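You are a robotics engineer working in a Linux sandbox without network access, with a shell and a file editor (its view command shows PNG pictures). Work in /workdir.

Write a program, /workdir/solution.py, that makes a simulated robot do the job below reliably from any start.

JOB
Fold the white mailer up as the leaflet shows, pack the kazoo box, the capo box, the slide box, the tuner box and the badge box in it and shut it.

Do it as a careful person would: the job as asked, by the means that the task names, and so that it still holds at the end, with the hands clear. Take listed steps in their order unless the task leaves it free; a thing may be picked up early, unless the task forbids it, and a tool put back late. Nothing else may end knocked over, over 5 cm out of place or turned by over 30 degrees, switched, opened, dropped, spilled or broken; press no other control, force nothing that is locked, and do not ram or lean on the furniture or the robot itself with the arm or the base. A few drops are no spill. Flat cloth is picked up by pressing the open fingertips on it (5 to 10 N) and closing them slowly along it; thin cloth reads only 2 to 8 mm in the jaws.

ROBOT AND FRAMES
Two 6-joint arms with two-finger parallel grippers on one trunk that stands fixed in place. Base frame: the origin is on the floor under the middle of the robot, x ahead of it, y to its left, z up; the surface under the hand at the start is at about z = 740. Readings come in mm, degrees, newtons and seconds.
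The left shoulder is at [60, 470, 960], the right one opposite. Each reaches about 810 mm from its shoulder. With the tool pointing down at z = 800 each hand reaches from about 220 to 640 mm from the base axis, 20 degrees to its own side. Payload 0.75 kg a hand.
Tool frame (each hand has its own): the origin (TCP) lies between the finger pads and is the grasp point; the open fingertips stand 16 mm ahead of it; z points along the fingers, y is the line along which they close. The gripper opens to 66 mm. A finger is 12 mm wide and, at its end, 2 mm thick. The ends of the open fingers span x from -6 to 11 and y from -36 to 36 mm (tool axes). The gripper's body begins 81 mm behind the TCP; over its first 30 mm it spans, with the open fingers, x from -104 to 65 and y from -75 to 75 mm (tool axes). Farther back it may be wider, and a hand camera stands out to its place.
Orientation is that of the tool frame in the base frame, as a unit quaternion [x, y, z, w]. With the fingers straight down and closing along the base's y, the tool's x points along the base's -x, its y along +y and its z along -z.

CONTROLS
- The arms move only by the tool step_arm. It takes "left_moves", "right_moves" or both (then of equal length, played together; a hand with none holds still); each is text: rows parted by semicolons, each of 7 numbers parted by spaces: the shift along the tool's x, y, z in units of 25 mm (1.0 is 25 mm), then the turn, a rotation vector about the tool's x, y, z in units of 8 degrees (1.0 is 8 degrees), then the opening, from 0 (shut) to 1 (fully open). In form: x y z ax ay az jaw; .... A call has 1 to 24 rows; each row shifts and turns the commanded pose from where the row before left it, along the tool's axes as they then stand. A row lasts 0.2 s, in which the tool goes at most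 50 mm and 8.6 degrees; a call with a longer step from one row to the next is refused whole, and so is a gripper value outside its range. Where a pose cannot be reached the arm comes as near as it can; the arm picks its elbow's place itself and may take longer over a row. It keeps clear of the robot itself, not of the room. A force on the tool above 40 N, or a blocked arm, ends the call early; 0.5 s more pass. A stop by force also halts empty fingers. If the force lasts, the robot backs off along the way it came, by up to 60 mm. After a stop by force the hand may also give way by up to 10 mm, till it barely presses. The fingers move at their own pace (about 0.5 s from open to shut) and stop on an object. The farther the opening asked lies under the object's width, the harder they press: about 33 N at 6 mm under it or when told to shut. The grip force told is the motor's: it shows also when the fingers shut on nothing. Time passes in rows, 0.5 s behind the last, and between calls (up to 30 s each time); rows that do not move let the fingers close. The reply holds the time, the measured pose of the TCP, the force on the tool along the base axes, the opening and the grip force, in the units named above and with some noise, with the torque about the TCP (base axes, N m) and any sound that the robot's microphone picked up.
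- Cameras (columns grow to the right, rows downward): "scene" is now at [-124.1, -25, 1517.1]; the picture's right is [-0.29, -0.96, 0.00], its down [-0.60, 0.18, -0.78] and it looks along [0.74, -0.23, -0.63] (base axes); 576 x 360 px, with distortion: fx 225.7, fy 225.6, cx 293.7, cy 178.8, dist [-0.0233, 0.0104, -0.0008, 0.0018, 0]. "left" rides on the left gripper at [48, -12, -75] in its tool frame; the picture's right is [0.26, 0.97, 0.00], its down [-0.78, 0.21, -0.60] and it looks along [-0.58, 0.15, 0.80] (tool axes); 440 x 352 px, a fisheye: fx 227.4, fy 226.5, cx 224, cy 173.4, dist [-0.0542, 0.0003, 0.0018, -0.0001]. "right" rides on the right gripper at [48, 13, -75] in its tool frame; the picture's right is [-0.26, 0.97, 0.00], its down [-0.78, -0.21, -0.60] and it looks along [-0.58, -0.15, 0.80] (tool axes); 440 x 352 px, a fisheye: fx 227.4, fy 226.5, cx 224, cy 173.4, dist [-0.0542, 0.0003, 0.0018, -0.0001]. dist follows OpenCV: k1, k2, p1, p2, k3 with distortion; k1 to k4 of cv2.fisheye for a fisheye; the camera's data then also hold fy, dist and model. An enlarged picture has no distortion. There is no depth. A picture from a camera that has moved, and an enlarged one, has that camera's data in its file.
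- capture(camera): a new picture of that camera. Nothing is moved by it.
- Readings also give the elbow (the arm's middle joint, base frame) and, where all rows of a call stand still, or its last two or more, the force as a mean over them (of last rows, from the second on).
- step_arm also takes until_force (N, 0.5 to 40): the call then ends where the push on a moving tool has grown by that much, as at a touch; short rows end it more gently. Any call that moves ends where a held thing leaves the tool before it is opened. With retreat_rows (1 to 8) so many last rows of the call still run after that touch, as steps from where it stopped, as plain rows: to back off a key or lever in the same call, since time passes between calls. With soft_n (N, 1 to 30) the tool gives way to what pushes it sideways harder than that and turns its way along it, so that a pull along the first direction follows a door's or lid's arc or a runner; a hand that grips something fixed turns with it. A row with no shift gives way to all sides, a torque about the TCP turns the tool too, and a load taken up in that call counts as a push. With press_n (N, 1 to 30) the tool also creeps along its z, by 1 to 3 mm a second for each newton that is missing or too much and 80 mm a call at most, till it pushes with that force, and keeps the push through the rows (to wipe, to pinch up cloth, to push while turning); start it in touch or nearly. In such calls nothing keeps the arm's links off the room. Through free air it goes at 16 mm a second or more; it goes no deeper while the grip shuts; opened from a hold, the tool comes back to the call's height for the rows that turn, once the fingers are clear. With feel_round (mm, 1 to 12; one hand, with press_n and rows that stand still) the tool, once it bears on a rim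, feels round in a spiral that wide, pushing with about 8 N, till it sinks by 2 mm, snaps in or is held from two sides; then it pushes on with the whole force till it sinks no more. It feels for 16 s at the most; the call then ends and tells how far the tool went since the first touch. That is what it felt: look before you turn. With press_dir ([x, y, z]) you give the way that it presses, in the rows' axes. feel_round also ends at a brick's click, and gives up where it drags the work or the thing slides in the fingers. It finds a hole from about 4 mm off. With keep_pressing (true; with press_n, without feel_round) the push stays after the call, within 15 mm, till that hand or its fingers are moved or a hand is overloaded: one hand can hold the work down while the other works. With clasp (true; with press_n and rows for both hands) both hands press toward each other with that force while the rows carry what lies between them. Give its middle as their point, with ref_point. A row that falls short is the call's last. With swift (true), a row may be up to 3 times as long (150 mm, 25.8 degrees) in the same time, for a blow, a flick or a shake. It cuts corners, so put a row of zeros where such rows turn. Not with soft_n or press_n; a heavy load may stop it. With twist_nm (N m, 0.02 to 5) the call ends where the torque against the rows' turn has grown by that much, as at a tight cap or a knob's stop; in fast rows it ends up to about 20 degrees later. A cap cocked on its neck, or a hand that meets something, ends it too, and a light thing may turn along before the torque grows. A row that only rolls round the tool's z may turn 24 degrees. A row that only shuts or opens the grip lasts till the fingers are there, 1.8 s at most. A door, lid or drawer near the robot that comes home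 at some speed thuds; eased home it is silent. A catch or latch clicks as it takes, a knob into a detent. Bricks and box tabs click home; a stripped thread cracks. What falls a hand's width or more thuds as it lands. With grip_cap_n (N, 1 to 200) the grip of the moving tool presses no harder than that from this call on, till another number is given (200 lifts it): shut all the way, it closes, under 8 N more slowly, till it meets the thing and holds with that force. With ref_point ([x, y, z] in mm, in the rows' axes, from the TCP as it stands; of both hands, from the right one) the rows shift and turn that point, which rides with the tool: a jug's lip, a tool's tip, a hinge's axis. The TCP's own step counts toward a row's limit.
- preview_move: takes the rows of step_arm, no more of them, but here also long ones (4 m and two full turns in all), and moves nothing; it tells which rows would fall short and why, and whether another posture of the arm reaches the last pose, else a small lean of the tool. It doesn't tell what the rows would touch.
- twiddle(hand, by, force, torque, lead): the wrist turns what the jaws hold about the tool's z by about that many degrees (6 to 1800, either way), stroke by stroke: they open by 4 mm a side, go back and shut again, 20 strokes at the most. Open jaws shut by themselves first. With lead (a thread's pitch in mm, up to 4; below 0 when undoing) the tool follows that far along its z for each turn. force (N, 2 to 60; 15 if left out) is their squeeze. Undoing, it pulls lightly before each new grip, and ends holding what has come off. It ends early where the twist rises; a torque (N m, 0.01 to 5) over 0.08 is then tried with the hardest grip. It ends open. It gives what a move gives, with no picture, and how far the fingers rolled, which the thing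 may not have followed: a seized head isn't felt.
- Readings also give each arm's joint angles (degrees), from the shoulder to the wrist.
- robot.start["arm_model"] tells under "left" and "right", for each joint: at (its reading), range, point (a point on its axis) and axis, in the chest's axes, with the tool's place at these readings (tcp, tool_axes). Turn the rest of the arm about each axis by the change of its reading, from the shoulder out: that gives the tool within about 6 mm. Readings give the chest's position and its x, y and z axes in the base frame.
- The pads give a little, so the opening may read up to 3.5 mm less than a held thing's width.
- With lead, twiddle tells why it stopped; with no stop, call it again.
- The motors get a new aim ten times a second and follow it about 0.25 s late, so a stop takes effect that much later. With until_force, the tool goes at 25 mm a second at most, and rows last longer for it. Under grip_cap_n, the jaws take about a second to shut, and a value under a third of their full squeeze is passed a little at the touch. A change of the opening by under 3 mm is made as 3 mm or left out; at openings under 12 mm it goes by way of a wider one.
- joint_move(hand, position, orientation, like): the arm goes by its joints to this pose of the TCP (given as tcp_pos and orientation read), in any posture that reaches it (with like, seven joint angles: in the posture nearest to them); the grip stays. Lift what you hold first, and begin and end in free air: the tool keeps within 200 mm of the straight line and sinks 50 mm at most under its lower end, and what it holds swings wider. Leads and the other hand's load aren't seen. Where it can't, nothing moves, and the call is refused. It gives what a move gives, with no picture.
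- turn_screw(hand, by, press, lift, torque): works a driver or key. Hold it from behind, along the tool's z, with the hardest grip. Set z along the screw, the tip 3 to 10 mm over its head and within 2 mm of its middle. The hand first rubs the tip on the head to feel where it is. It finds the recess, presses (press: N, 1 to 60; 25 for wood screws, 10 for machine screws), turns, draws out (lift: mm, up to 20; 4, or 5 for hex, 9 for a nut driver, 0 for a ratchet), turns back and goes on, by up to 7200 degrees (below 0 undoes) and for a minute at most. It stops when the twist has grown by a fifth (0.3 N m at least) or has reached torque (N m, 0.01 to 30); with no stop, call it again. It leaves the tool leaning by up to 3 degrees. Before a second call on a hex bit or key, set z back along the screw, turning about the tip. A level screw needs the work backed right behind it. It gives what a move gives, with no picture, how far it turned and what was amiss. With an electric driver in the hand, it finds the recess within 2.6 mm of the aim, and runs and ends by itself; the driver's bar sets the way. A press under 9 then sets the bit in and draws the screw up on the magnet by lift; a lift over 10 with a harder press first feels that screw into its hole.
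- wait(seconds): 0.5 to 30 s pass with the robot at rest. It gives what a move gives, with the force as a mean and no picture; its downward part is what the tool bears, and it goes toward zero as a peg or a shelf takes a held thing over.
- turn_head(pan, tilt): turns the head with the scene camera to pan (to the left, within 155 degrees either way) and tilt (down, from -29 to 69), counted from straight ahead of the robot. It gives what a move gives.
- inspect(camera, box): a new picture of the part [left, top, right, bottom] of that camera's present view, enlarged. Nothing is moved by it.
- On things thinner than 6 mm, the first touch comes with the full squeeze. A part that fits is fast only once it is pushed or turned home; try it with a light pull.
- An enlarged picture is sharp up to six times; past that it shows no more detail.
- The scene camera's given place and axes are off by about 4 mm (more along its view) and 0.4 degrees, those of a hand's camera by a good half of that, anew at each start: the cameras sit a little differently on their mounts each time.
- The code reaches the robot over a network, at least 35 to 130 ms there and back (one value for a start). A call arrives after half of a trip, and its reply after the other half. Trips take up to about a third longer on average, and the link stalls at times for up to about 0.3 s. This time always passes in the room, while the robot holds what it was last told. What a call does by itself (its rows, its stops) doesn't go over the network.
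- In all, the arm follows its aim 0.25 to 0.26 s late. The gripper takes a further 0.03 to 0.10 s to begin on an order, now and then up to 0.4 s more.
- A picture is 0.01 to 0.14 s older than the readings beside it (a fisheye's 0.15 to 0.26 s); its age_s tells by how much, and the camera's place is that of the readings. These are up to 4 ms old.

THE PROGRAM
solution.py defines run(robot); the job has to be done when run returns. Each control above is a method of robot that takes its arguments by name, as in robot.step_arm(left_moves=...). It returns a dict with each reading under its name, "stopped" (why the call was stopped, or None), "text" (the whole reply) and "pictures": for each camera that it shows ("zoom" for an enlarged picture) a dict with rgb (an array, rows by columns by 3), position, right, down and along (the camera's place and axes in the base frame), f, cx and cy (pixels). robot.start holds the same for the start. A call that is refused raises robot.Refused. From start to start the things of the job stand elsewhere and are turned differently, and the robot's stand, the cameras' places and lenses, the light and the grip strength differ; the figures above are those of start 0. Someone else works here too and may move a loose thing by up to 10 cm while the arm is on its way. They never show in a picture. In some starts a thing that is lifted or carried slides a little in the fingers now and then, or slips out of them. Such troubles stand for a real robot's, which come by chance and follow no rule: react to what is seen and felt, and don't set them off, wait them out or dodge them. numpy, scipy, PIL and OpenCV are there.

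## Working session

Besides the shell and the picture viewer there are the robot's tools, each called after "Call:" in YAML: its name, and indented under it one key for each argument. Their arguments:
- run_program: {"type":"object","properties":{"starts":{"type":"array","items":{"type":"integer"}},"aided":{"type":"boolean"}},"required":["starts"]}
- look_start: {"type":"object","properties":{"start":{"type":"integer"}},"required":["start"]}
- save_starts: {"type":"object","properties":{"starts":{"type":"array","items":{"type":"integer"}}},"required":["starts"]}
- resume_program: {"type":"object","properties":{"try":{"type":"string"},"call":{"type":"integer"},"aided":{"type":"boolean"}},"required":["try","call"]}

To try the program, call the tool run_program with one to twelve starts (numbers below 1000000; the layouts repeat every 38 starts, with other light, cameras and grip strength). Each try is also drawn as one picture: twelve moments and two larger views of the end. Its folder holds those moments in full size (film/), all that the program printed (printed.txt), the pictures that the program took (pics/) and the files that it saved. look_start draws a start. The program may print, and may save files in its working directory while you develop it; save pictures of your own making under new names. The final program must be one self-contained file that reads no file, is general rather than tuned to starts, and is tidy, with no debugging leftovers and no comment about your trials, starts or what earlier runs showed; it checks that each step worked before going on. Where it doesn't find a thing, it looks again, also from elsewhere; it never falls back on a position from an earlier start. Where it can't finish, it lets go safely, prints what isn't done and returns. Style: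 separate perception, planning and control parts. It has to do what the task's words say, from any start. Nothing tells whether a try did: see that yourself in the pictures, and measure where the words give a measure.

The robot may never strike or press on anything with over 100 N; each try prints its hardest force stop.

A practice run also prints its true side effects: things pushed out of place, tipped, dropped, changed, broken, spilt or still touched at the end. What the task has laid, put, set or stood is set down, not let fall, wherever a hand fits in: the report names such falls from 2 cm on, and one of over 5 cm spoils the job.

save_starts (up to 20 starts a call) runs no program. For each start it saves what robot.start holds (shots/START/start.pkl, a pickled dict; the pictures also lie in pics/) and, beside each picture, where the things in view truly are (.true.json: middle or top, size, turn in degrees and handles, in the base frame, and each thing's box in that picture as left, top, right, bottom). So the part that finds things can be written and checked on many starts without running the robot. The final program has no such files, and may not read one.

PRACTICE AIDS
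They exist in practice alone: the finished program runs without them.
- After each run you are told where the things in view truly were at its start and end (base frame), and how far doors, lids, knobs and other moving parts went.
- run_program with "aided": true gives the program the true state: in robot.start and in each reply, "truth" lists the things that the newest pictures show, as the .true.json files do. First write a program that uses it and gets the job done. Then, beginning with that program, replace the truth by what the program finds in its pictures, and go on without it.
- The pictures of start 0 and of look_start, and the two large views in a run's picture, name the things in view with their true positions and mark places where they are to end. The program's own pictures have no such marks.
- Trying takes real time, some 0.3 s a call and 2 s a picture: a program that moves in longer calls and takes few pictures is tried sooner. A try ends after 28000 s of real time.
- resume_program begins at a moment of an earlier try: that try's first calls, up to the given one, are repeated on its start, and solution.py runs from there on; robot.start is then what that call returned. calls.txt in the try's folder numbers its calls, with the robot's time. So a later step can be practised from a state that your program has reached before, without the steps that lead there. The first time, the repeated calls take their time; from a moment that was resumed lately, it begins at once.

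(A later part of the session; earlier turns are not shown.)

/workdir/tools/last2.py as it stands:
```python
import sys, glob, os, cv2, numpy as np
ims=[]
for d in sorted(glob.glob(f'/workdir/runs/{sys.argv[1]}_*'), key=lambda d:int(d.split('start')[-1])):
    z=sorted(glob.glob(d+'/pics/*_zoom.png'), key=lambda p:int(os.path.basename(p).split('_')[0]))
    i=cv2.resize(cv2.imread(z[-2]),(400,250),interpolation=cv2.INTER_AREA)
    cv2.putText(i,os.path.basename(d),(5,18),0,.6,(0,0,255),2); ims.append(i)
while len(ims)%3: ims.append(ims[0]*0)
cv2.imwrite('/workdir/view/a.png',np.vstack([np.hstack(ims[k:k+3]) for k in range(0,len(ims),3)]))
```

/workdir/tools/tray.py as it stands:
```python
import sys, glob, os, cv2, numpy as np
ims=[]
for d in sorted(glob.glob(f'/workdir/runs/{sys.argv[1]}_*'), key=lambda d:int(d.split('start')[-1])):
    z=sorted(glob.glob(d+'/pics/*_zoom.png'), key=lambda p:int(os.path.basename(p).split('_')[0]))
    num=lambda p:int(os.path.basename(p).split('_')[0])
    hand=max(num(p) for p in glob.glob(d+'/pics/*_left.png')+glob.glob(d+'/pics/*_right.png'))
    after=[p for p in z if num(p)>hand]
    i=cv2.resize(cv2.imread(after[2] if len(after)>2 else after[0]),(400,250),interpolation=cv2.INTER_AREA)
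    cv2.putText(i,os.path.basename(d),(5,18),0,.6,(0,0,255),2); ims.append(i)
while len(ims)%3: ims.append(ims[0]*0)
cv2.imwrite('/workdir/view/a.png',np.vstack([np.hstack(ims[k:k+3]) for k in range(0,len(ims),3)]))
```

Call:
run_program:
  starts: [234,170,171,172,174,175,176,177,178,180,181,190]

```text
start 234: the program ran to its end; ended at 2143 s after 1295 calls; force stops 3, the hardest at 53 N; side effects: none; picture: runs/148_start234/film.png
truly, at the start (base frame, mm): white mailer middle [302.0, -416.0, 741.0], turned 156.0 degrees; kazoo box middle [217.0, 66.0, 760.0], turned 102.0 degrees; white mailer inside top [301.0, -418.0, 743.0], turned 156.0 degrees; capo box middle [289.0, 77.0, 759.0], turned 95.0 degrees; slide box middle [361.0, 88.0, 761.0], turned 104.0 degrees; tuner box middle [444.0, 56.0, 760.0], turned 96.0 degrees; badge box middle [430.0, 143.0, 758.0], turned 103.0 degrees; white mailer front wall middle [350.0, -308.0, 741.0], turned to -0.0 degrees (shut 90.0, open 0.0); white mailer wall top middle [362.0, -281.0, 741.0], turned to -0.0 degrees (shut 90.0, open 0.0); white mailer inner wall middle [374.0, -254.0, 741.0], turned to 0.0 degrees (shut 90.0, open 0.0); order board middle [333.0, 84.0, 744.0], turned 99.0 degrees; white mailer left front ear middle [471.0, -363.0, 741.0], turned to -0.0 degrees (shut 90.0, open 0.0); white mailer right front ear middle [228.0, -255.0, 741.0], turned to -0.0 degrees (shut 90.0, open 0.0); mailer leaflet middle [619.0, -315.0, 873.0], turned -74.0 degrees; white mailer left side middle [423.0, -471.0, 741.0], turned to 0.0 degrees (shut 90.0, open 0.0); white mailer right side middle [180.0, -362.0, 741.0], turned to 0.0 degrees (shut 90.0, open 0.0)
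truly, at the end (base frame, mm): white mailer middle [368.0, -248.0, 741.0], turned -176.0 degrees; white mailer inside top [368.0, -250.0, 743.0], turned -176.0 degrees; badge box middle [370.0, -213.0, 752.0], turned -87.0 degrees; white mailer back wall middle [374.0, -340.0, 768.0], turned to 88.6 degrees (shut 90.0, open 0.0); white mailer lid middle [369.0, -254.0, 793.0], turned to 92.6 degrees (shut 90.0, open 0.0); white mailer right lid wing middle [267.0, -258.0, 772.0], turned to 91.3 degrees (shut 90.0, open 0.0); white mailer right side middle [262.0, -255.0, 768.0], turned to 89.4 degrees (shut 90.0, open 0.0)
truly, parts that move: white mailer front wall turns from 90 (shut) to 0 (open) degrees: -0 at the start, -0.1 to 91.1 on the way, 89.5 at the end; white mailer wall top turns from 90 (shut) to 0 (open) degrees: -0 at the start, -0.1 to 97.4 on the way, 80.7 at the end; white mailer inner wall turns from 90 (shut) to 0 (open) degrees: 0 at the start, 0 to 109.6 on the way, 98.4 at the end; white mailer left front ear turns from 90 (shut) to 0 (open) degrees: -0 at the start, -14.3 to 119 on the way, 89.6 at the end; white mailer right front ear turns from 90 (shut) to 0 (open) degrees: -0 at the start, -32.3 to 134.4 on the way, 89.6 at the end; white mailer left side turns from 90 (shut) to 0 (open) degrees: 0 at the start, 0 to 143.4 on the way, 89.4 at the end; white mailer right side turns from 90 (shut) to 0 (open) degrees: 0 at the start, 0 to 148.6 on the way, 89.4 at the end; white mailer back wall turns from 90 (shut) to 0 (open) degrees: -0 at the start, -1 to 90.5 on the way, 88.6 at the end
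Setback: the near wall stands at -1 degrees only.
Setback: the far wing stands at 1 degrees only.
Setback: the far wing stands at 1 degrees only.
The mailer is folded, packed and shut.

start 170: the program ran to its end; ended at 2083 s after 1276 calls; force stops 2, the hardest at 40 N; side effects: none; picture: runs/148_start170/film.png
truly, at the start (base frame, mm): white mailer middle [484.0, -317.0, 741.0], turned -168.0 degrees; kazoo box middle [333.0, 42.0, 760.0], turned 99.0 degrees; white mailer inside top [484.0, -319.0, 743.0], turned -168.0 degrees; capo box middle [405.0, 50.0, 759.0], turned 92.0 degrees; slide box middle [478.0, 58.0, 761.0], turned 101.0 degrees; tuner box middle [559.0, 23.0, 760.0], turned 93.0 degrees; badge box middle [549.0, 110.0, 758.0], turned 100.0 degrees; order board middle [450.0, 55.0, 744.0], turned 96.0 degrees; white mailer right front ear middle [329.0, -230.0, 741.0], turned to -0.0 degrees (shut 90.0, open 0.0); white mailer right side middle [353.0, -345.0, 741.0], turned to 0.0 degrees (shut 90.0, open 0.0); white mailer front wall middle [459.0, -201.0, 741.0], turned to -0.0 degrees (shut 90.0, open 0.0); white mailer wall top middle [453.0, -172.0, 741.0], turned to -0.0 degrees (shut 90.0, open 0.0); white mailer inner wall middle [447.0, -143.0, 741.0], turned to -0.0 degrees (shut 90.0, open 0.0); white mailer right back ear middle [378.0, -460.0, 741.0], turned to 0.0 degrees (shut 90.0, open 0.0); white mailer back wall middle [508.0, -433.0, 741.0], turned to -0.0 degrees (shut 90.0, open 0.0); white mailer left front ear middle [589.0, -175.0, 741.0], turned to -0.0 degrees (shut 90.0, open 0.0)
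truly, at the end (base frame, mm): white mailer middle [463.0, -141.0, 741.0], turned -179.0 degrees; badge box middle [467.0, -100.0, 752.0], turned 1.0 degrees
truly, parts that move: white mailer right front ear turns from 90 (shut) to 0 (open) degrees: -0 at the start, -25.5 to 131.9 on the way, 89.6 at the end; white mailer right side turns from 90 (shut) to 0 (open) degrees: 0 at the start, 0 to 147.7 on the way, 89.3 at the end; white mailer front wall turns from 90 (shut) to 0 (open) degrees: -0 at the start, -0 to 90.7 on the way, 89.5 at the end; white mailer wall top turns from 90 (shut) to 0 (open) degrees: -0 at the start, -0.1 to 97.2 on the way, 81.7 at the end; white mailer inner wall turns from 90 (shut) to 0 (open) degrees: -0 at the start, -0 to 109.8 on the way, 97.4 at the end; white mailer right back ear turns from 90 (shut) to 0 (open) degrees: 0 at the start, -25.6 to 128.5 on the way, 89.7 at the end; white mailer back wall turns from 90 (shut) to 0 (open) degrees: -0 at the start, -0.7 to 90.5 on the way, 90.1 at the end; white mailer left front ear turns from 90 (shut) to 0 (open) degrees: -0 at the start, -16.4 to 116.9 on the way, 89.6 at the end
Setback: stopped in row 3 (right hand): the force on the tool passed its limit at 40 N (the reading.
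Setback: the far wall stands at 6 degrees only.
Setback: the far wall stands at 6 degrees only.
Setback: the far wall stands at 5 degrees only.
Setback: the far wall stands at 82 degrees only.
Setback: the far wall stands at 82 degrees only.
Setback: the far wing stands at 1 degrees only.
Setback: the flap stands at -1 degrees only.
The mailer is folded, packed and shut.

start 171: the program ran to its end; ended at 1555 s after 939 calls; force stops 0; side effects: none; picture: runs/148_start171/film.png
truly, at the start (base frame, mm): white mailer middle [424.0, -354.0, 741.0], turned 161.0 degrees; kazoo box middle [557.0, 14.0, 760.0], turned -84.0 degrees; white mailer inside top [423.0, -356.0, 743.0], turned 161.0 degrees; capo box middle [484.0, 9.0, 759.0], turned -91.0 degrees; slide box middle [411.0, 5.0, 761.0], turned -82.0 degrees; tuner box middle [331.0, 44.0, 760.0], turned -90.0 degrees; badge box middle [337.0, -44.0, 758.0], turned -83.0 degrees; white mailer right side middle [297.0, -312.0, 741.0], turned to 0.0 degrees (shut 90.0, open 0.0); white mailer right front ear middle [335.0, -200.0, 741.0], turned to -0.0 degrees (shut 90.0, open 0.0); white mailer front wall middle [461.0, -242.0, 741.0], turned to -0.0 degrees (shut 90.0, open 0.0); order board middle [439.0, 7.0, 744.0], turned -87.0 degrees; white mailer right back ear middle [260.0, -423.0, 741.0], turned to 0.0 degrees (shut 90.0, open 0.0); white mailer back wall middle [386.0, -466.0, 741.0], turned to -0.0 degrees (shut 90.0, open 0.0); white mailer wall top middle [471.0, -214.0, 741.0], turned to -0.0 degrees (shut 90.0, open 0.0); white mailer inner wall middle [480.0, -186.0, 741.0], turned to -0.0 degrees (shut 90.0, open 0.0); white mailer left side middle [550.0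, -396.0, 741.0], turned to 0.0 degrees (shut 90.0, open 0.0)
truly, at the end (base frame, mm): white mailer middle [400.0, -220.0, 741.0], turned 179.0 degrees; kazoo box middle [465.0, -228.0, 754.0], turned 89.0 degrees; white mailer inside top [400.0, -221.0, 743.0], turned 179.0 degrees; capo box middle [405.0, -250.0, 753.0], turned -91.0 degrees; slide box middle [339.0, -257.0, 755.0], turned 89.0 degrees; tuner box middle [339.0, -185.0, 754.0], turned -1.0 degrees; badge box middle [407.0, -183.0, 752.0], turned 89.0 degrees; white mailer right back ear middle [321.0, -306.0, 768.0], turned to 89.8 degrees (shut 90.0, open 0.0); white mailer back wall middle [399.0, -311.0, 768.0], turned to 90.2 degrees (shut 90.0, open 0.0); white mailer left back ear middle [476.0, -309.0, 768.0], turned to 89.8 degrees (shut 90.0, open 0.0); white mailer lid middle [400.0, -224.0, 792.0], turned to 91.4 degrees (shut 90.0, open 0.0); white mailer right lid wing middle [298.0, -220.0, 771.0], turned to 89.7 degrees (shut 90.0, open 0.0); white mailer right side middle [294.0, -218.0, 768.0], turned to 89.4 degrees (shut 90.0, open 0.0)
truly, parts that move: white mailer right side turns from 90 (shut) to 0 (open) degrees: 0 at the start, 0 to 148.5 on the way, 89.4 at the end; white mailer right front ear turns from 90 (shut) to 0 (open) degrees: -0 at the start, -25.5 to 130.9 on the way, 89.6 at the end; white mailer front wall turns from 90 (shut) to 0 (open) degrees: -0 at the start, -0 to 90.6 on the way, 89.5 at the end; white mailer right back ear turns from 90 (shut) to 0 (open) degrees: 0 at the start, -25.6 to 135.4 on the way, 89.8 at the end; white mailer back wall turns from 90 (shut) to 0 (open) degrees: -0 at the start, -0.9 to 90.5 on the way, 90.2 at the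 end; white mailer wall top turns from 90 (shut) to 0 (open) degrees: -0 at the start, -0.1 to 97.3 on the way, 80.6 at the end; white mailer inner wall turns from 90 (shut) to 0 (open) degrees: -0 at the start, -0 to 110 on the way, 98.5 at the end; white mailer left side turns from 90 (shut) to 0 (open) degrees: 0 at the start, 0 to 143.8 on the way, 89.4 at the end
The mailer is folded, packed and shut.

start 172: the program ran to its end; ended at 1849 s after 1114 calls; force stops 0; side effects: none; picture: runs/148_start172/film.png
truly, at the start (base frame, mm): white mailer middle [409.0, -177.0, 741.0], turned -168.0 degrees; kazoo box middle [555.0, 221.0, 760.0], turned -89.0 degrees; white mailer inside top [409.0, -179.0, 743.0], turned -168.0 degrees; capo box middle [482.0, 223.0, 759.0], turned -96.0 degrees; slide box middle [409.0, 225.0, 761.0], turned -87.0 degrees; tuner box middle [334.0, 271.0, 760.0], turned -95.0 degrees; badge box middle [331.0, 184.0, 758.0], turned -88.0 degrees; order board middle [437.0, 224.0, 744.0], turned -92.0 degrees; white mailer front wall middle [384.0, -61.0, 741.0], turned to -0.0 degrees (shut 90.0, open 0.0); white mailer wall top middle [378.0, -32.0, 741.0], turned to -0.0 degrees (shut 90.0, open 0.0); white mailer right front ear middle [254.0, -90.0, 741.0], turned to -0.0 degrees (shut 90.0, open 0.0); white mailer inner wall middle [372.0, -3.0, 741.0], turned to -0.0 degrees (shut 90.0, open 0.0); white mailer right side middle [278.0, -205.0, 741.0], turned to 0.0 degrees (shut 90.0, open 0.0); white mailer left front ear middle [514.0, -34.0, 741.0], turned to -0.0 degrees (shut 90.0, open 0.0); white mailer left side middle [539.0, -149.0, 741.0], turned to 0.0 degrees (shut 90.0, open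 0.0); white mailer back wall middle [433.0, -293.0, 741.0], turned to -0.0 degrees (shut 90.0, open 0.0)
truly, at the end (base frame, mm): badge box middle [457.0, -121.0, 752.0], turned -178.0 degrees; white mailer back wall middle [461.0, -250.0, 768.0], turned to 90.3 degrees (shut 90.0, open 0.0)
truly, parts that move: white mailer front wall turns from 90 (shut) to 0 (open) degrees: -0 at the start, -0 to 90.6 on the way, 89.5 at the end; white mailer wall top turns from 90 (shut) to 0 (open) degrees: -0 at the start, -0.1 to 97.3 on the way, 81.4 at the end; white mailer right front ear turns from 90 (shut) to 0 (open) degrees: -0 at the start, -31.5 to 135.8 on the way, 89.6 at the end; white mailer inner wall turns from 90 (shut) to 0 (open) degrees: -0 at the start, -0.1 to 107.4 on the way, 97.7 at the end; white mailer right side turns from 90 (shut) to 0 (open) degrees: 0 at the start, 0 to 150.1 on the way, 89.4 at the end; white mailer left front ear turns from 90 (shut) to 0 (open) degrees: -0 at the start, -18.8 to 130.3 on the way, 89.6 at the end; white mailer left side turns from 90 (shut) to 0 (open) degrees: 0 at the start, 0 to 145 on the way, 89.4 at the end; white mailer back wall turns from 90 (shut) to 0 (open) degrees: -0 at the start, -0.8 to 90.5 on the way, 90.3 at the end
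Setback: the flap stands at -1 degrees only.
The mailer is folded, packed and shut.

start 174: the program ran to its end; ended at 1948 s after 1129 calls; force stops 3, the hardest at 43 N; side effects: none; picture: runs/148_start174/film.png
truly, at the start (base frame, mm): white mailer middle [406.0, -166.0, 741.0], turned 179.0 degrees; kazoo box middle [381.0, 344.0, 760.0], turned 26.0 degrees; white mailer inside top [406.0, -168.0, 743.0], turned 179.0 degrees; capo box middle [409.0, 277.0, 759.0], turned 19.0 degrees; slide box middle [437.0, 209.0, 761.0], turned 28.0 degrees; tuner box middle [426.0, 121.0, 760.0], turned 20.0 degrees; badge box middle [508.0, 155.0, 758.0], turned 27.0 degrees; white mailer right front ear middle [275.0, -47.0, 741.0], turned to -0.0 degrees (shut 90.0, open 0.0); white mailer front wall middle [408.0, -48.0, 741.0], turned to -0.0 degrees (shut 90.0, open 0.0); white mailer wall top middle [408.0, -18.0, 741.0], turned to -0.0 degrees (shut 90.0, open 0.0); white mailer right side middle [273.0, -164.0, 741.0], turned to 0.0 degrees (shut 90.0, open 0.0); white mailer inner wall middle [408.0, 12.0, 741.0], turned to -0.0 degrees (shut 90.0, open 0.0); order board middle [427.0, 235.0, 744.0], turned 23.0 degrees; white mailer right back ear middle [272.0, -282.0, 741.0], turned to 0.0 degrees (shut 90.0, open 0.0); white mailer left front ear middle [541.0, -50.0, 741.0], turned to -0.0 degrees (shut 90.0, open 0.0); white mailer back wall middle [405.0, -284.0, 741.0], turned to -0.0 degrees (shut 90.0, open 0.0)
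truly, at the end (base frame, mm): white mailer inside top [438.0, -175.0, 743.0], turned -176.0 degrees; badge box middle [441.0, -134.0, 752.0], turned -86.0 degrees; white mailer back wall middle [445.0, -266.0, 768.0], turned to 87.7 degrees (shut 90.0, open 0.0)
truly, parts that move: white mailer right front ear turns from 90 (shut) to 0 (open) degrees: -0 at the start, -15.7 to 129.8 on the way, 89.6 at the end; white mailer front wall turns from 90 (shut) to 0 (open) degrees: -0 at the start, -0 to 90.6 on the way, 89.5 at the end; white mailer wall top turns from 90 (shut) to 0 (open) degrees: -0 at the start, -0.1 to 97.4 on the way, 80.3 at the end; white mailer right side turns from 90 (shut) to 0 (open) degrees: 0 at the start, 0 to 142.9 on the way, 89.5 at the end; white mailer inner wall turns from 90 (shut) to 0 (open) degrees: -0 at the start, -0 to 102.1 on the way, 98.9 at the end; white mailer right back ear turns from 90 (shut) to 0 (open) degrees: 0 at the start, -16 to 121.7 on the way, 89.5 at the end; white mailer left front ear turns from 90 (shut) to 0 (open) degrees: -0 at the start, -19 to 124.8 on the way, 89.6 at the end; white mailer back wall turns from 90 (shut) to 0 (open) degrees: -0 at the start, -0.8 to 90.5 on the way, 87.7 at the end
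Setback: the slide box is not held.
Setback: the slide box has been moved.
The mailer is folded, packed and shut.

start 175: the program ran to its end; ended at 1928 s after 1122 calls; force stops 1, the hardest at 42 N; side effects: none; picture: runs/148_start175/film.png
truly, at the start (base frame, mm): white mailer middle [380.0, -294.0, 741.0], turned -161.0 degrees; kazoo box middle [344.0, 259.0, 760.0], turned 2.0 degrees; white mailer inside top [380.0, -295.0, 743.0], turned -161.0 degrees; capo box middle [342.0, 186.0, 759.0], turned -5.0 degrees; slide box middle [341.0, 113.0, 761.0], turned 4.0 degrees; tuner box middle [296.0, 37.0, 760.0], turned -4.0 degrees; badge box middle [384.0, 35.0, 758.0], turned 3.0 degrees; white mailer front wall middle [341.0, -182.0, 741.0], turned to -0.0 degrees (shut 90.0, open 0.0); white mailer wall top middle [332.0, -154.0, 741.0], turned to -0.0 degrees (shut 90.0, open 0.0); white mailer inner wall middle [322.0, -126.0, 741.0], turned to -0.0 degrees (shut 90.0, open 0.0); white mailer left front ear middle [467.0, -139.0, 741.0], turned to -0.0 degrees (shut 90.0, open 0.0); white mailer left side middle [506.0, -250.0, 741.0], turned to 0.0 degrees (shut 90.0, open 0.0); white mailer right front ear middle [216.0, -226.0, 741.0], turned to -0.0 degrees (shut 90.0, open 0.0); order board middle [342.0, 141.0, 744.0], turned -1.0 degrees; white mailer right side middle [254.0, -337.0, 741.0], turned to 0.0 degrees (shut 90.0, open 0.0); white mailer back wall middle [418.0, -406.0, 741.0], turned to -0.0 degrees (shut 90.0, open 0.0)
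truly, at the end (base frame, mm): white mailer middle [435.0, -190.0, 741.0], turned -176.0 degrees; kazoo box middle [500.0, -191.0, 754.0], turned -86.0 degrees; slide box middle [374.0, -235.0, 755.0], turned -85.0 degrees; tuner box middle [371.0, -162.0, 754.0], turned 4.0 degrees; badge box middle [436.0, -151.0, 752.0], turned -176.0 degrees; white mailer back wall middle [441.0, -283.0, 768.0], turned to 87.7 degrees (shut 90.0, open 0.0); white mailer right lid wing middle [334.0, -201.0, 773.0], turned to 93.9 degrees (shut 90.0, open 0.0); white mailer right side middle [328.0, -198.0, 768.0], turned to 89.4 degrees (shut 90.0, open 0.0)
truly, parts that move: white mailer front wall turns from 90 (shut) to 0 (open) degrees: -0 at the start, -0 to 90.7 on the way, 89.6 at the end; white mailer wall top turns from 90 (shut) to 0 (open) degrees: -0 at the start, -0.1 to 97.3 on the way, 80.1 at the end; white mailer inner wall turns from 90 (shut) to 0 (open) degrees: -0 at the start, -0 to 108.4 on the way, 99 at the end; white mailer left front ear turns from 90 (shut) to 0 (open) degrees: -0 at the start, -18.1 to 123.5 on the way, 89.6 at the end; white mailer left side turns from 90 (shut) to 0 (open) degrees: 0 at the start, 0 to 144.8 on the way, 89.4 at the end; white mailer right front ear turns from 90 (shut) to 0 (open) degrees: -0 at the start, -26.6 to 128.3 on the way, 89.6 at the end; white mailer right side turns from 90 (shut) to 0 (open) degrees: 0 at the start, 0 to 148.6 on the way, 89.4 at the end; white mailer back wall turns from 90 (shut) to 0 (open) degrees: -0 at the start, -0.8 to 90.5 on the way, 87.7 at the end
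Setback: the near wing stands at -1 degrees only.
Setback: the far wing stands at 1 degrees only.
The mailer is folded, packed and shut.

start 176: the program ran to its end; ended at 1853 s after 1063 calls; force stops 1, the hardest at 43 N; side effects: none; picture: runs/148_start176/film.png
truly, at the start (base frame, mm): white mailer middle [394.0, -132.0, 741.0], turned -165.0 degrees; kazoo box middle [549.0, 202.0, 760.0], turned -100.0 degrees; white mailer inside top [395.0, -134.0, 743.0], turned -165.0 degrees; capo box middle [478.0, 219.0, 759.0], turned -107.0 degrees; slide box middle [407.0, 236.0, 761.0], turned -98.0 degrees; tuner box middle [342.0, 297.0, 760.0], turned -106.0 degrees; badge box middle [322.0, 211.0, 758.0], turned -99.0 degrees; white mailer front wall middle [364.0, -18.0, 741.0], turned to -0.0 degrees (shut 90.0, open 0.0); white mailer wall top middle [357.0, 11.0, 741.0], turned to -0.0 degrees (shut 90.0, open 0.0); white mailer inner wall middle [349.0, 39.0, 741.0], turned to -0.0 degrees (shut 90.0, open 0.0); white mailer right front ear middle [236.0, -52.0, 741.0], turned to -0.0 degrees (shut 90.0, open 0.0); white mailer right side middle [265.0, -166.0, 741.0], turned to 0.0 degrees (shut 90.0, open 0.0); order board middle [434.0, 230.0, 744.0], turned -103.0 degrees; white mailer left front ear middle [493.0, 15.0, 741.0], turned to -0.0 degrees (shut 90.0, open 0.0); white mailer left side middle [523.0, -99.0, 741.0], turned to 0.0 degrees (shut 90.0, open 0.0); white mailer back wall middle [424.0, -247.0, 741.0], turned to -0.0 degrees (shut 90.0, open 0.0)
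truly, at the end (base frame, mm): badge box middle [461.0, -140.0, 752.0], turned -86.0 degrees; white mailer back wall middle [465.0, -273.0, 768.0], turned to 90.1 degrees (shut 90.0, open 0.0)
truly, parts that move: white mailer front wall turns from 90 (shut) to 0 (open) degrees: -0 at the start, -0 to 90.7 on the way, 89.5 at the end; white mailer wall top turns from 90 (shut) to 0 (open) degrees: -0 at the start, -0.1 to 97.4 on the way, 81 at the end; white mailer inner wall turns from 90 (shut) to 0 (open) degrees: -0 at the start, -0.1 to 109.9 on the way, 98.1 at the end; white mailer right front ear turns from 90 (shut) to 0 (open) degrees: -0 at the start, -23.8 to 130.9 on the way, 89.6 at the end; white mailer right side turns from 90 (shut) to 0 (open) degrees: 0 at the start, 0 to 147.1 on the way, 89.4 at the end; white mailer left front ear turns from 90 (shut) to 0 (open) degrees: -0 at the start, -29.6 to 135.4 on the way, 89.6 at the end; white mailer left side turns from 90 (shut) to 0 (open) degrees: 0 at the start, 0 to 148.5 on the way, 89.4 at the end; white mailer back wall turns from 90 (shut) to 0 (open) degrees: -0 at the start, -0.9 to 90.5 on the way, 90.1 at the end
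The mailer is folded, packed and shut.

start 177: the program ran to its end; ended at 2269 s after 1321 calls; force stops 1, the hardest at 40 N; side effects: none; picture: runs/148_start177/film.png
truly, at the start (base frame, mm): white mailer middle [349.0, -208.0, 741.0], turned 169.0 degrees; kazoo box middle [514.0, 144.0, 760.0], turned -80.0 degrees; white mailer inside top [349.0, -210.0, 743.0], turned 169.0 degrees; capo box middle [442.0, 136.0, 759.0], turned -87.0 degrees; slide box middle [369.0, 127.0, 761.0], turned -78.0 degrees; tuner box middle [288.0, 162.0, 760.0], turned -86.0 degrees; badge box middle [298.0, 74.0, 758.0], turned -79.0 degrees; white mailer front wall middle [372.0, -92.0, 741.0], turned to -0.0 degrees (shut 90.0, open 0.0); white mailer wall top middle [378.0, -63.0, 741.0], turned to -0.0 degrees (shut 90.0, open 0.0); white mailer inner wall middle [384.0, -34.0, 741.0], turned to -0.0 degrees (shut 90.0, open 0.0); white mailer left front ear middle [503.0, -120.0, 741.0], turned to -0.0 degrees (shut 90.0, open 0.0); order board middle [397.0, 130.0, 744.0], turned -83.0 degrees; white mailer left side middle [479.0, -235.0, 741.0], turned to 0.0 degrees (shut 90.0, open 0.0); white mailer right front ear middle [242.0, -67.0, 741.0], turned to -0.0 degrees (shut 90.0, open 0.0); white mailer right side middle [218.0, -182.0, 741.0], turned to 0.0 degrees (shut 90.0, open 0.0); white mailer back wall middle [325.0, -324.0, 741.0], turned to -0.0 degrees (shut 90.0, open 0.0)
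truly, at the end (base frame, mm): kazoo box middle [522.0, -160.0, 754.0], turned 95.0 degrees; capo box middle [463.0, -192.0, 753.0], turned 94.0 degrees; slide box middle [397.0, -202.0, 755.0], turned 94.0 degrees; tuner box middle [397.0, -131.0, 754.0], turned 4.0 degrees; badge box middle [459.0, -120.0, 752.0], turned 94.0 degrees; white mailer right back ear middle [384.0, -252.0, 768.0], turned to 89.5 degrees (shut 90.0, open 0.0); white mailer back wall middle [462.0, -251.0, 768.0], turned to 87.7 degrees (shut 90.0, open 0.0)
truly, parts that move: white mailer front wall turns from 90 (shut) to 0 (open) degrees: -0 at the start, -0 to 90.7 on the way, 89.6 at the end; white mailer wall top turns from 90 (shut) to 0 (open) degrees: -0 at the start, -0.1 to 96.4 on the way, 79.9 at the end; white mailer inner wall turns from 90 (shut) to 0 (open) degrees: -0 at the start, -0.1 to 109.8 on the way, 99.2 at the end; white mailer left front ear turns from 90 (shut) to 0 (open) degrees: -0 at the start, -21.2 to 128.8 on the way, 89.6 at the end; white mailer left side turns from 90 (shut) to 0 (open) degrees: 0 at the start, 0 to 145.6 on the way, 89.6 at the end; white mailer right front ear turns from 90 (shut) to 0 (open) degrees: -0 at the start, -25.2 to 129.5 on the way, 89.6 at the end; white mailer right side turns from 90 (shut) to 0 (open) degrees: 0 at the start, 0 to 148 on the way, 89.6 at the end; white mailer back wall turns from 90 (shut) to 0 (open) degrees: -0 at the start, -1.1 to 90.5 on the way, 87.7 at the end
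Setback: the far wall stands at 81 degrees only.
Setback: the near wall stands at 0 degrees only.
Setback: the near wall stands at 0 degrees only.
Setback: the front wall stands at 52 degrees only.
Setback: the front wall stands at 60 degrees only.
Setback: stopped in row 8 (right hand): the force on the tool passed its limit at 40 N (the reading.
Setback: the front wall stands at 58 degrees only.
The mailer is folded, packed and shut.

start 178: the program ran to its end; ended at 1969 s after 1146 calls; force stops 2, the hardest at 45 N; side effects: none; picture: runs/148_start178/film.png
truly, at the start (base frame, mm): white mailer middle [312.0, -149.0, 741.0], turned -178.0 degrees; kazoo box middle [351.0, 340.0, 760.0], turned 0.0 degrees; white mailer inside top [312.0, -151.0, 743.0], turned -178.0 degrees; capo box middle [347.0, 267.0, 759.0], turned -7.0 degrees; slide box middle [344.0, 194.0, 761.0], turned 2.0 degrees; tuner box middle [296.0, 119.0, 760.0], turned -6.0 degrees; badge box middle [383.0, 115.0, 758.0], turned 1.0 degrees; white mailer front wall middle [307.0, -31.0, 741.0], turned to -0.0 degrees (shut 90.0, open 0.0); white mailer wall top middle [306.0, -1.0, 741.0], turned to -0.0 degrees (shut 90.0, open 0.0); white mailer inner wall middle [304.0, 28.0, 741.0], turned to -0.0 degrees (shut 90.0, open 0.0); white mailer left front ear middle [440.0, -26.0, 741.0], turned to -0.0 degrees (shut 90.0, open 0.0); white mailer left side middle [445.0, -143.0, 741.0], turned to 0.0 degrees (shut 90.0, open 0.0); white mailer right front ear middle [174.0, -38.0, 741.0], turned to -0.0 degrees (shut 90.0, open 0.0); order board middle [345.0, 222.0, 744.0], turned -3.0 degrees; white mailer right side middle [179.0, -155.0, 741.0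], turned to 0.0 degrees (shut 90.0, open 0.0); white mailer back wall middle [317.0, -267.0, 741.0], turned to -0.0 degrees (shut 90.0, open 0.0)
truly, at the end (base frame, mm): white mailer inside top [415.0, -193.0, 743.0], turned -174.0 degrees; badge box middle [413.0, -158.0, 752.0], turned -174.0 degrees; white mailer back wall middle [424.0, -283.0, 768.0], turned to 90.3 degrees (shut 90.0, open 0.0); white mailer right lid wing middle [315.0, -205.0, 770.0], turned to 93.3 degrees (shut 90.0, open 0.0); white mailer right side middle [308.0, -203.0, 768.0], turned to 89.5 degrees (shut 90.0, open 0.0)
truly, parts that move: white mailer front wall turns from 90 (shut) to 0 (open) degrees: -0 at the start, -0 to 90.7 on the way, 89.5 at the end; white mailer wall top turns from 90 (shut) to 0 (open) degrees: -0 at the start, -0.1 to 97.3 on the way, 81 at the end; white mailer inner wall turns from 90 (shut) to 0 (open) degrees: -0 at the start, -0 to 107.1 on the way, 98.1 at the end; white mailer left front ear turns from 90 (shut) to 0 (open) degrees: -0 at the start, -15.6 to 123.7 on the way, 89.6 at the end; white mailer left side turns from 90 (shut) to 0 (open) degrees: 0 at the start, 0 to 143.5 on the way, 89.5 at the end; white mailer right front ear turns from 90 (shut) to 0 (open) degrees: -0 at the start, -28.9 to 132.8 on the way, 89.6 at the end; white mailer right side turns from 90 (shut) to 0 (open) degrees: 0 at the start, 0 to 149.6 on the way, 89.5 at the end; white mailer back wall turns from 90 (shut) to 0 (open) degrees: -0 at the start, -0.8 to 90.5 on the way, 90.3 at the end
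Setback: stopped in row 1 (right hand): the force on the tool passed its limit at 41 N (the reading.
Setback: the slide box has been moved.
The mailer is folded, packed and shut.

start 180: the program ran to its end; ended at 1781 s after 1079 calls; force stops 0; side effects: none; picture: runs/148_start180/film.png
truly, at the start (base frame, mm): white mailer middle [433.0, -254.0, 741.0], turned -152.0 degrees; kazoo box middle [398.0, 72.0, 760.0], turned -162.0 degrees; white mailer inside top [433.0, -256.0, 743.0], turned -152.0 degrees; capo box middle [378.0, 142.0, 759.0], turned -169.0 degrees; slide box middle [359.0, 213.0, 761.0], turned -160.0 degrees; tuner box middle [381.0, 299.0, 760.0], turned -168.0 degrees; badge box middle [296.0, 275.0, 758.0], turned -161.0 degrees; order board middle [366.0, 186.0, 744.0], turned -165.0 degrees; white mailer wall top middle [362.0, -124.0, 741.0], turned to -0.0 degrees (shut 90.0, open 0.0); white mailer inner wall middle [348.0, -98.0, 741.0], turned to -0.0 degrees (shut 90.0, open 0.0); white mailer front wall middle [376.0, -150.0, 741.0], turned to -0.0 degrees (shut 90.0, open 0.0); white mailer right front ear middle [260.0, -214.0, 741.0], turned to -0.0 degrees (shut 90.0, open 0.0); white mailer left front ear middle [494.0, -88.0, 741.0], turned to -0.0 degrees (shut 90.0, open 0.0); white mailer right side middle [315.0, -318.0, 741.0], turned to 0.0 degrees (shut 90.0, open 0.0); orange cloth middle [657.0, 244.0, 757.0], its own corners [[632.0, 341.0, 741.0], [666.0, 268.0, 741.0], [744.0, 156.0, 741.0], [571.0, 235.0, 741.0]], 29% lying open; white mailer left side middle [550.0, -191.0, 741.0], turned to 0.0 degrees (shut 90.0, open 0.0)
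truly, at the end (base frame, mm): badge box middle [474.0, -100.0, 752.0], turned -80.0 degrees
truly, parts that move: white mailer wall top turns from 90 (shut) to 0 (open) degrees: -0 at the start, -0.1 to 97.7 on the way, 80.8 at the end; white mailer inner wall turns from 90 (shut) to 0 (open) degrees: -0 at the start, -0 to 107.9 on the way, 98.3 at the end; white mailer front wall turns from 90 (shut) to 0 (open) degrees: -0 at the start, -0 to 90.6 on the way, 89.5 at the end; white mailer right front ear turns from 90 (shut) to 0 (open) degrees: -0 at the start, -27.1 to 138.3 on the way, 89.6 at the end; white mailer left front ear turns from 90 (shut) to 0 (open) degrees: -0 at the start, -26.5 to 131.5 on the way, 89.6 at the end; white mailer right side turns from 90 (shut) to 0 (open) degrees: 0 at the start, 0 to 148.8 on the way, 89.4 at the end; white mailer left side turns from 90 (shut) to 0 (open) degrees: 0 at the start, 0 to 147.1 on the way, 89.4 at the end; white mailer back wall turns from 90 (shut) to 0 (open) degrees: -0 at the start, -0.7 to 90.5 on the way, 90.2 at the end
Setback: the near wing stands at -1 degrees only.
The mailer is folded, packed and shut.

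start 181: the program ran to its end; ended at 1823 s after 1100 calls; force stops 0; side effects: none; picture: runs/148_start181/film.png
truly, at the start (base frame, mm): white mailer middle [386.0, -308.0, 741.0], turned -175.0 degrees; kazoo box middle [505.0, 46.0, 760.0], turned -157.0 degrees; white mailer inside top [386.0, -310.0, 743.0], turned -175.0 degrees; capo box middle [480.0, 115.0, 759.0], turned -164.0 degrees; slide box middle [454.0, 183.0, 761.0], turned -155.0 degrees; tuner box middle [469.0, 271.0, 760.0], turned -163.0 degrees; badge box middle [386.0, 240.0, 758.0], turned -156.0 degrees; order board middle [464.0, 157.0, 744.0], turned -160.0 degrees; white mailer inner wall middle [372.0, -131.0, 741.0], turned to -0.0 degrees (shut 90.0, open 0.0); white mailer wall top middle [375.0, -160.0, 741.0], turned to -0.0 degrees (shut 90.0, open 0.0); white mailer front wall middle [377.0, -190.0, 741.0], turned to -0.0 degrees (shut 90.0, open 0.0); white mailer right front ear middle [244.0, -201.0, 741.0], turned to -0.0 degrees (shut 90.0, open 0.0); white mailer right side middle [254.0, -319.0, 741.0], turned to 0.0 degrees (shut 90.0, open 0.0); white mailer left front ear middle [510.0, -181.0, 741.0], turned to -0.0 degrees (shut 90.0, open 0.0); orange cloth middle [707.0, 194.0, 757.0], its own corners [[682.0, 291.0, 741.0], [716.0, 218.0, 741.0], [794.0, 106.0, 741.0], [621.0, 185.0, 741.0]], 29% lying open; white mailer left side middle [519.0, -298.0, 741.0], turned to 0.0 degrees (shut 90.0, open 0.0)
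truly, at the end (base frame, mm): white mailer inside top [431.0, -198.0, 743.0], turned -177.0 degrees; badge box middle [433.0, -160.0, 752.0], turned 3.0 degrees; white mailer right back ear middle [357.0, -289.0, 768.0], turned to 89.8 degrees (shut 90.0, open 0.0); white mailer back wall middle [435.0, -288.0, 768.0], turned to 90.2 degrees (shut 90.0, open 0.0); white mailer right lid wing middle [330.0, -203.0, 772.0], turned to 92.8 degrees (shut 90.0, open 0.0); white mailer right side middle [324.0, -202.0, 768.0], turned to 89.4 degrees (shut 90.0, open 0.0); white mailer left back ear middle [512.0, -281.0, 768.0], turned to 89.8 degrees (shut 90.0, open 0.0)
truly, parts that move: white mailer inner wall turns from 90 (shut) to 0 (open) degrees: -0 at the start, -0 to 110 on the way, 98.2 at the end; white mailer wall top turns from 90 (shut) to 0 (open) degrees: -0 at the start, -0.1 to 97.1 on the way, 81 at the end; white mailer front wall turns from 90 (shut) to 0 (open) degrees: -0 at the start, -0 to 90.7 on the way, 89.5 at the end; white mailer right front ear turns from 90 (shut) to 0 (open) degrees: -0 at the start, -24.2 to 132.8 on the way, 89.6 at the end; white mailer right side turns from 90 (shut) to 0 (open) degrees: 0 at the start, 0 to 147.4 on the way, 89.4 at the end; white mailer left front ear turns from 90 (shut) to 0 (open) degrees: -0 at the start, -23.5 to 131.5 on the way, 89.6 at the end; white mailer left side turns from 90 (shut) to 0 (open) degrees: 0 at the start, 0 to 146.1 on the way, 89.4 at the end; white mailer back wall turns from 90 (shut) to 0 (open) degrees: -0 at the start, -0.9 to 90.5 on the way, 90.2 at the end
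Setback: the kazoo box has been moved.
Setback: the tuner box has been moved.
The mailer is folded, packed and shut.

start 190: the program ran to its end; ended at 2672 s after 1640 calls; force stops 1, the hardest at 40 N; side effects: none; picture: runs/148_start190/film.png
truly, at the start (base frame, mm): white mailer middle [492.0, -301.0, 741.0], turned -165.0 degrees; kazoo box middle [610.0, 35.0, 760.0], turned -129.0 degrees; white mailer inside top [492.0, -303.0, 743.0], turned -165.0 degrees; capo box middle [556.0, 84.0, 759.0], turned -136.0 degrees; slide box middle [501.0, 133.0, 761.0], turned -127.0 degrees; tuner box middle [473.0, 217.0, 760.0], turned -135.0 degrees; badge box middle [414.0, 151.0, 758.0], turned -128.0 degrees; white mailer right front ear middle [333.0, -222.0, 741.0], turned to -0.0 degrees (shut 90.0, open 0.0); white mailer front wall middle [461.0, -187.0, 741.0], turned to -0.0 degrees (shut 90.0, open 0.0); white mailer wall top middle [453.0, -158.0, 741.0], turned to -0.0 degrees (shut 90.0, open 0.0); white mailer inner wall middle [446.0, -130.0, 741.0], turned to -0.0 degrees (shut 90.0, open 0.0); white mailer right side middle [363.0, -335.0, 741.0], turned to 0.0 degrees (shut 90.0, open 0.0); white mailer left front ear middle [590.0, -153.0, 741.0], turned to -0.0 degrees (shut 90.0, open 0.0); order board middle [522.0, 114.0, 744.0], turned -132.0 degrees; white mailer right back ear middle [393.0, -449.0, 741.0], turned to 0.0 degrees (shut 90.0, open 0.0); white mailer back wall middle [522.0, -415.0, 741.0], turned to -0.0 degrees (shut 90.0, open 0.0)
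truly, at the end (base frame, mm): white mailer inside top [456.0, -163.0, 743.0], turned -178.0 degrees; badge box middle [457.0, -119.0, 752.0], turned -88.0 degrees; white mailer back wall middle [459.0, -254.0, 768.0], turned to 87.7 degrees (shut 90.0, open 0.0)
truly, parts that move: white mailer right front ear turns from 90 (shut) to 0 (open) degrees: -0 at the start, -24.6 to 131 on the way, 89.6 at the end; white mailer front wall turns from 90 (shut) to 0 (open) degrees: -0 at the start, -0.1 to 90.6 on the way, 89.5 at the end; white mailer wall top turns from 90 (shut) to 0 (open) degrees: -0 at the start, -0 to 97 on the way, 80.8 at the end; white mailer inner wall turns from 90 (shut) to 0 (open) degrees: -0 at the start, -0 to 108.5 on the way, 98.3 at the end; white mailer right side turns from 90 (shut) to 0 (open) degrees: 0 at the start, 0 to 147.7 on the way, 89.4 at the end; white mailer left front ear turns from 90 (shut) to 0 (open) degrees: -0 at the start, -16.7 to 121.4 on the way, 89.6 at the end; white mailer right back ear turns from 90 (shut) to 0 (open) degrees: 0 at the start, -24.7 to 128.5 on the way, 89.5 at the end; white mailer back wall turns from 90 (shut) to 0 (open) degrees: -0 at the start, -1.2 to 90.5 on the way, 87.7 at the end
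Setback: the mailer is not to be seen.
Setback: the mailer is not to be seen.
Setback: the far wing stands at 3 degrees only.
Setback: the near wing stands at -2 degrees only.
Setback: the near wing stands at -1 degrees only.
Setback: the kazoo box did not slide.
Setback: the kazoo box did not slide.
Setback: the kazoo box did not slide.
Setback: the kazoo box did not slide.
Setback: the kazoo box did not slide.
Setback: the kazoo box did not slide.
Setback: the slide box is not held.
Setback: the tuner box has been moved.
The mailer is folded, packed and shut.
```

```bash
cd /workdir; cmp solution.py dev/solution_final_f.py && echo same; python3 tools/last2.py 148; cp view/a.png view/last148.png; python3 tools/tray.py 148; cp view/a.png view/tray148.png; ls -la view/last148.png view/tray148.png
```

```text
same
-rw-r--r-- 1 agent agent 1687207 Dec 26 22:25 view/last148.png
-rw-r--r-- 1 agent agent 1776548 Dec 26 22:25 view/tray148.png
```

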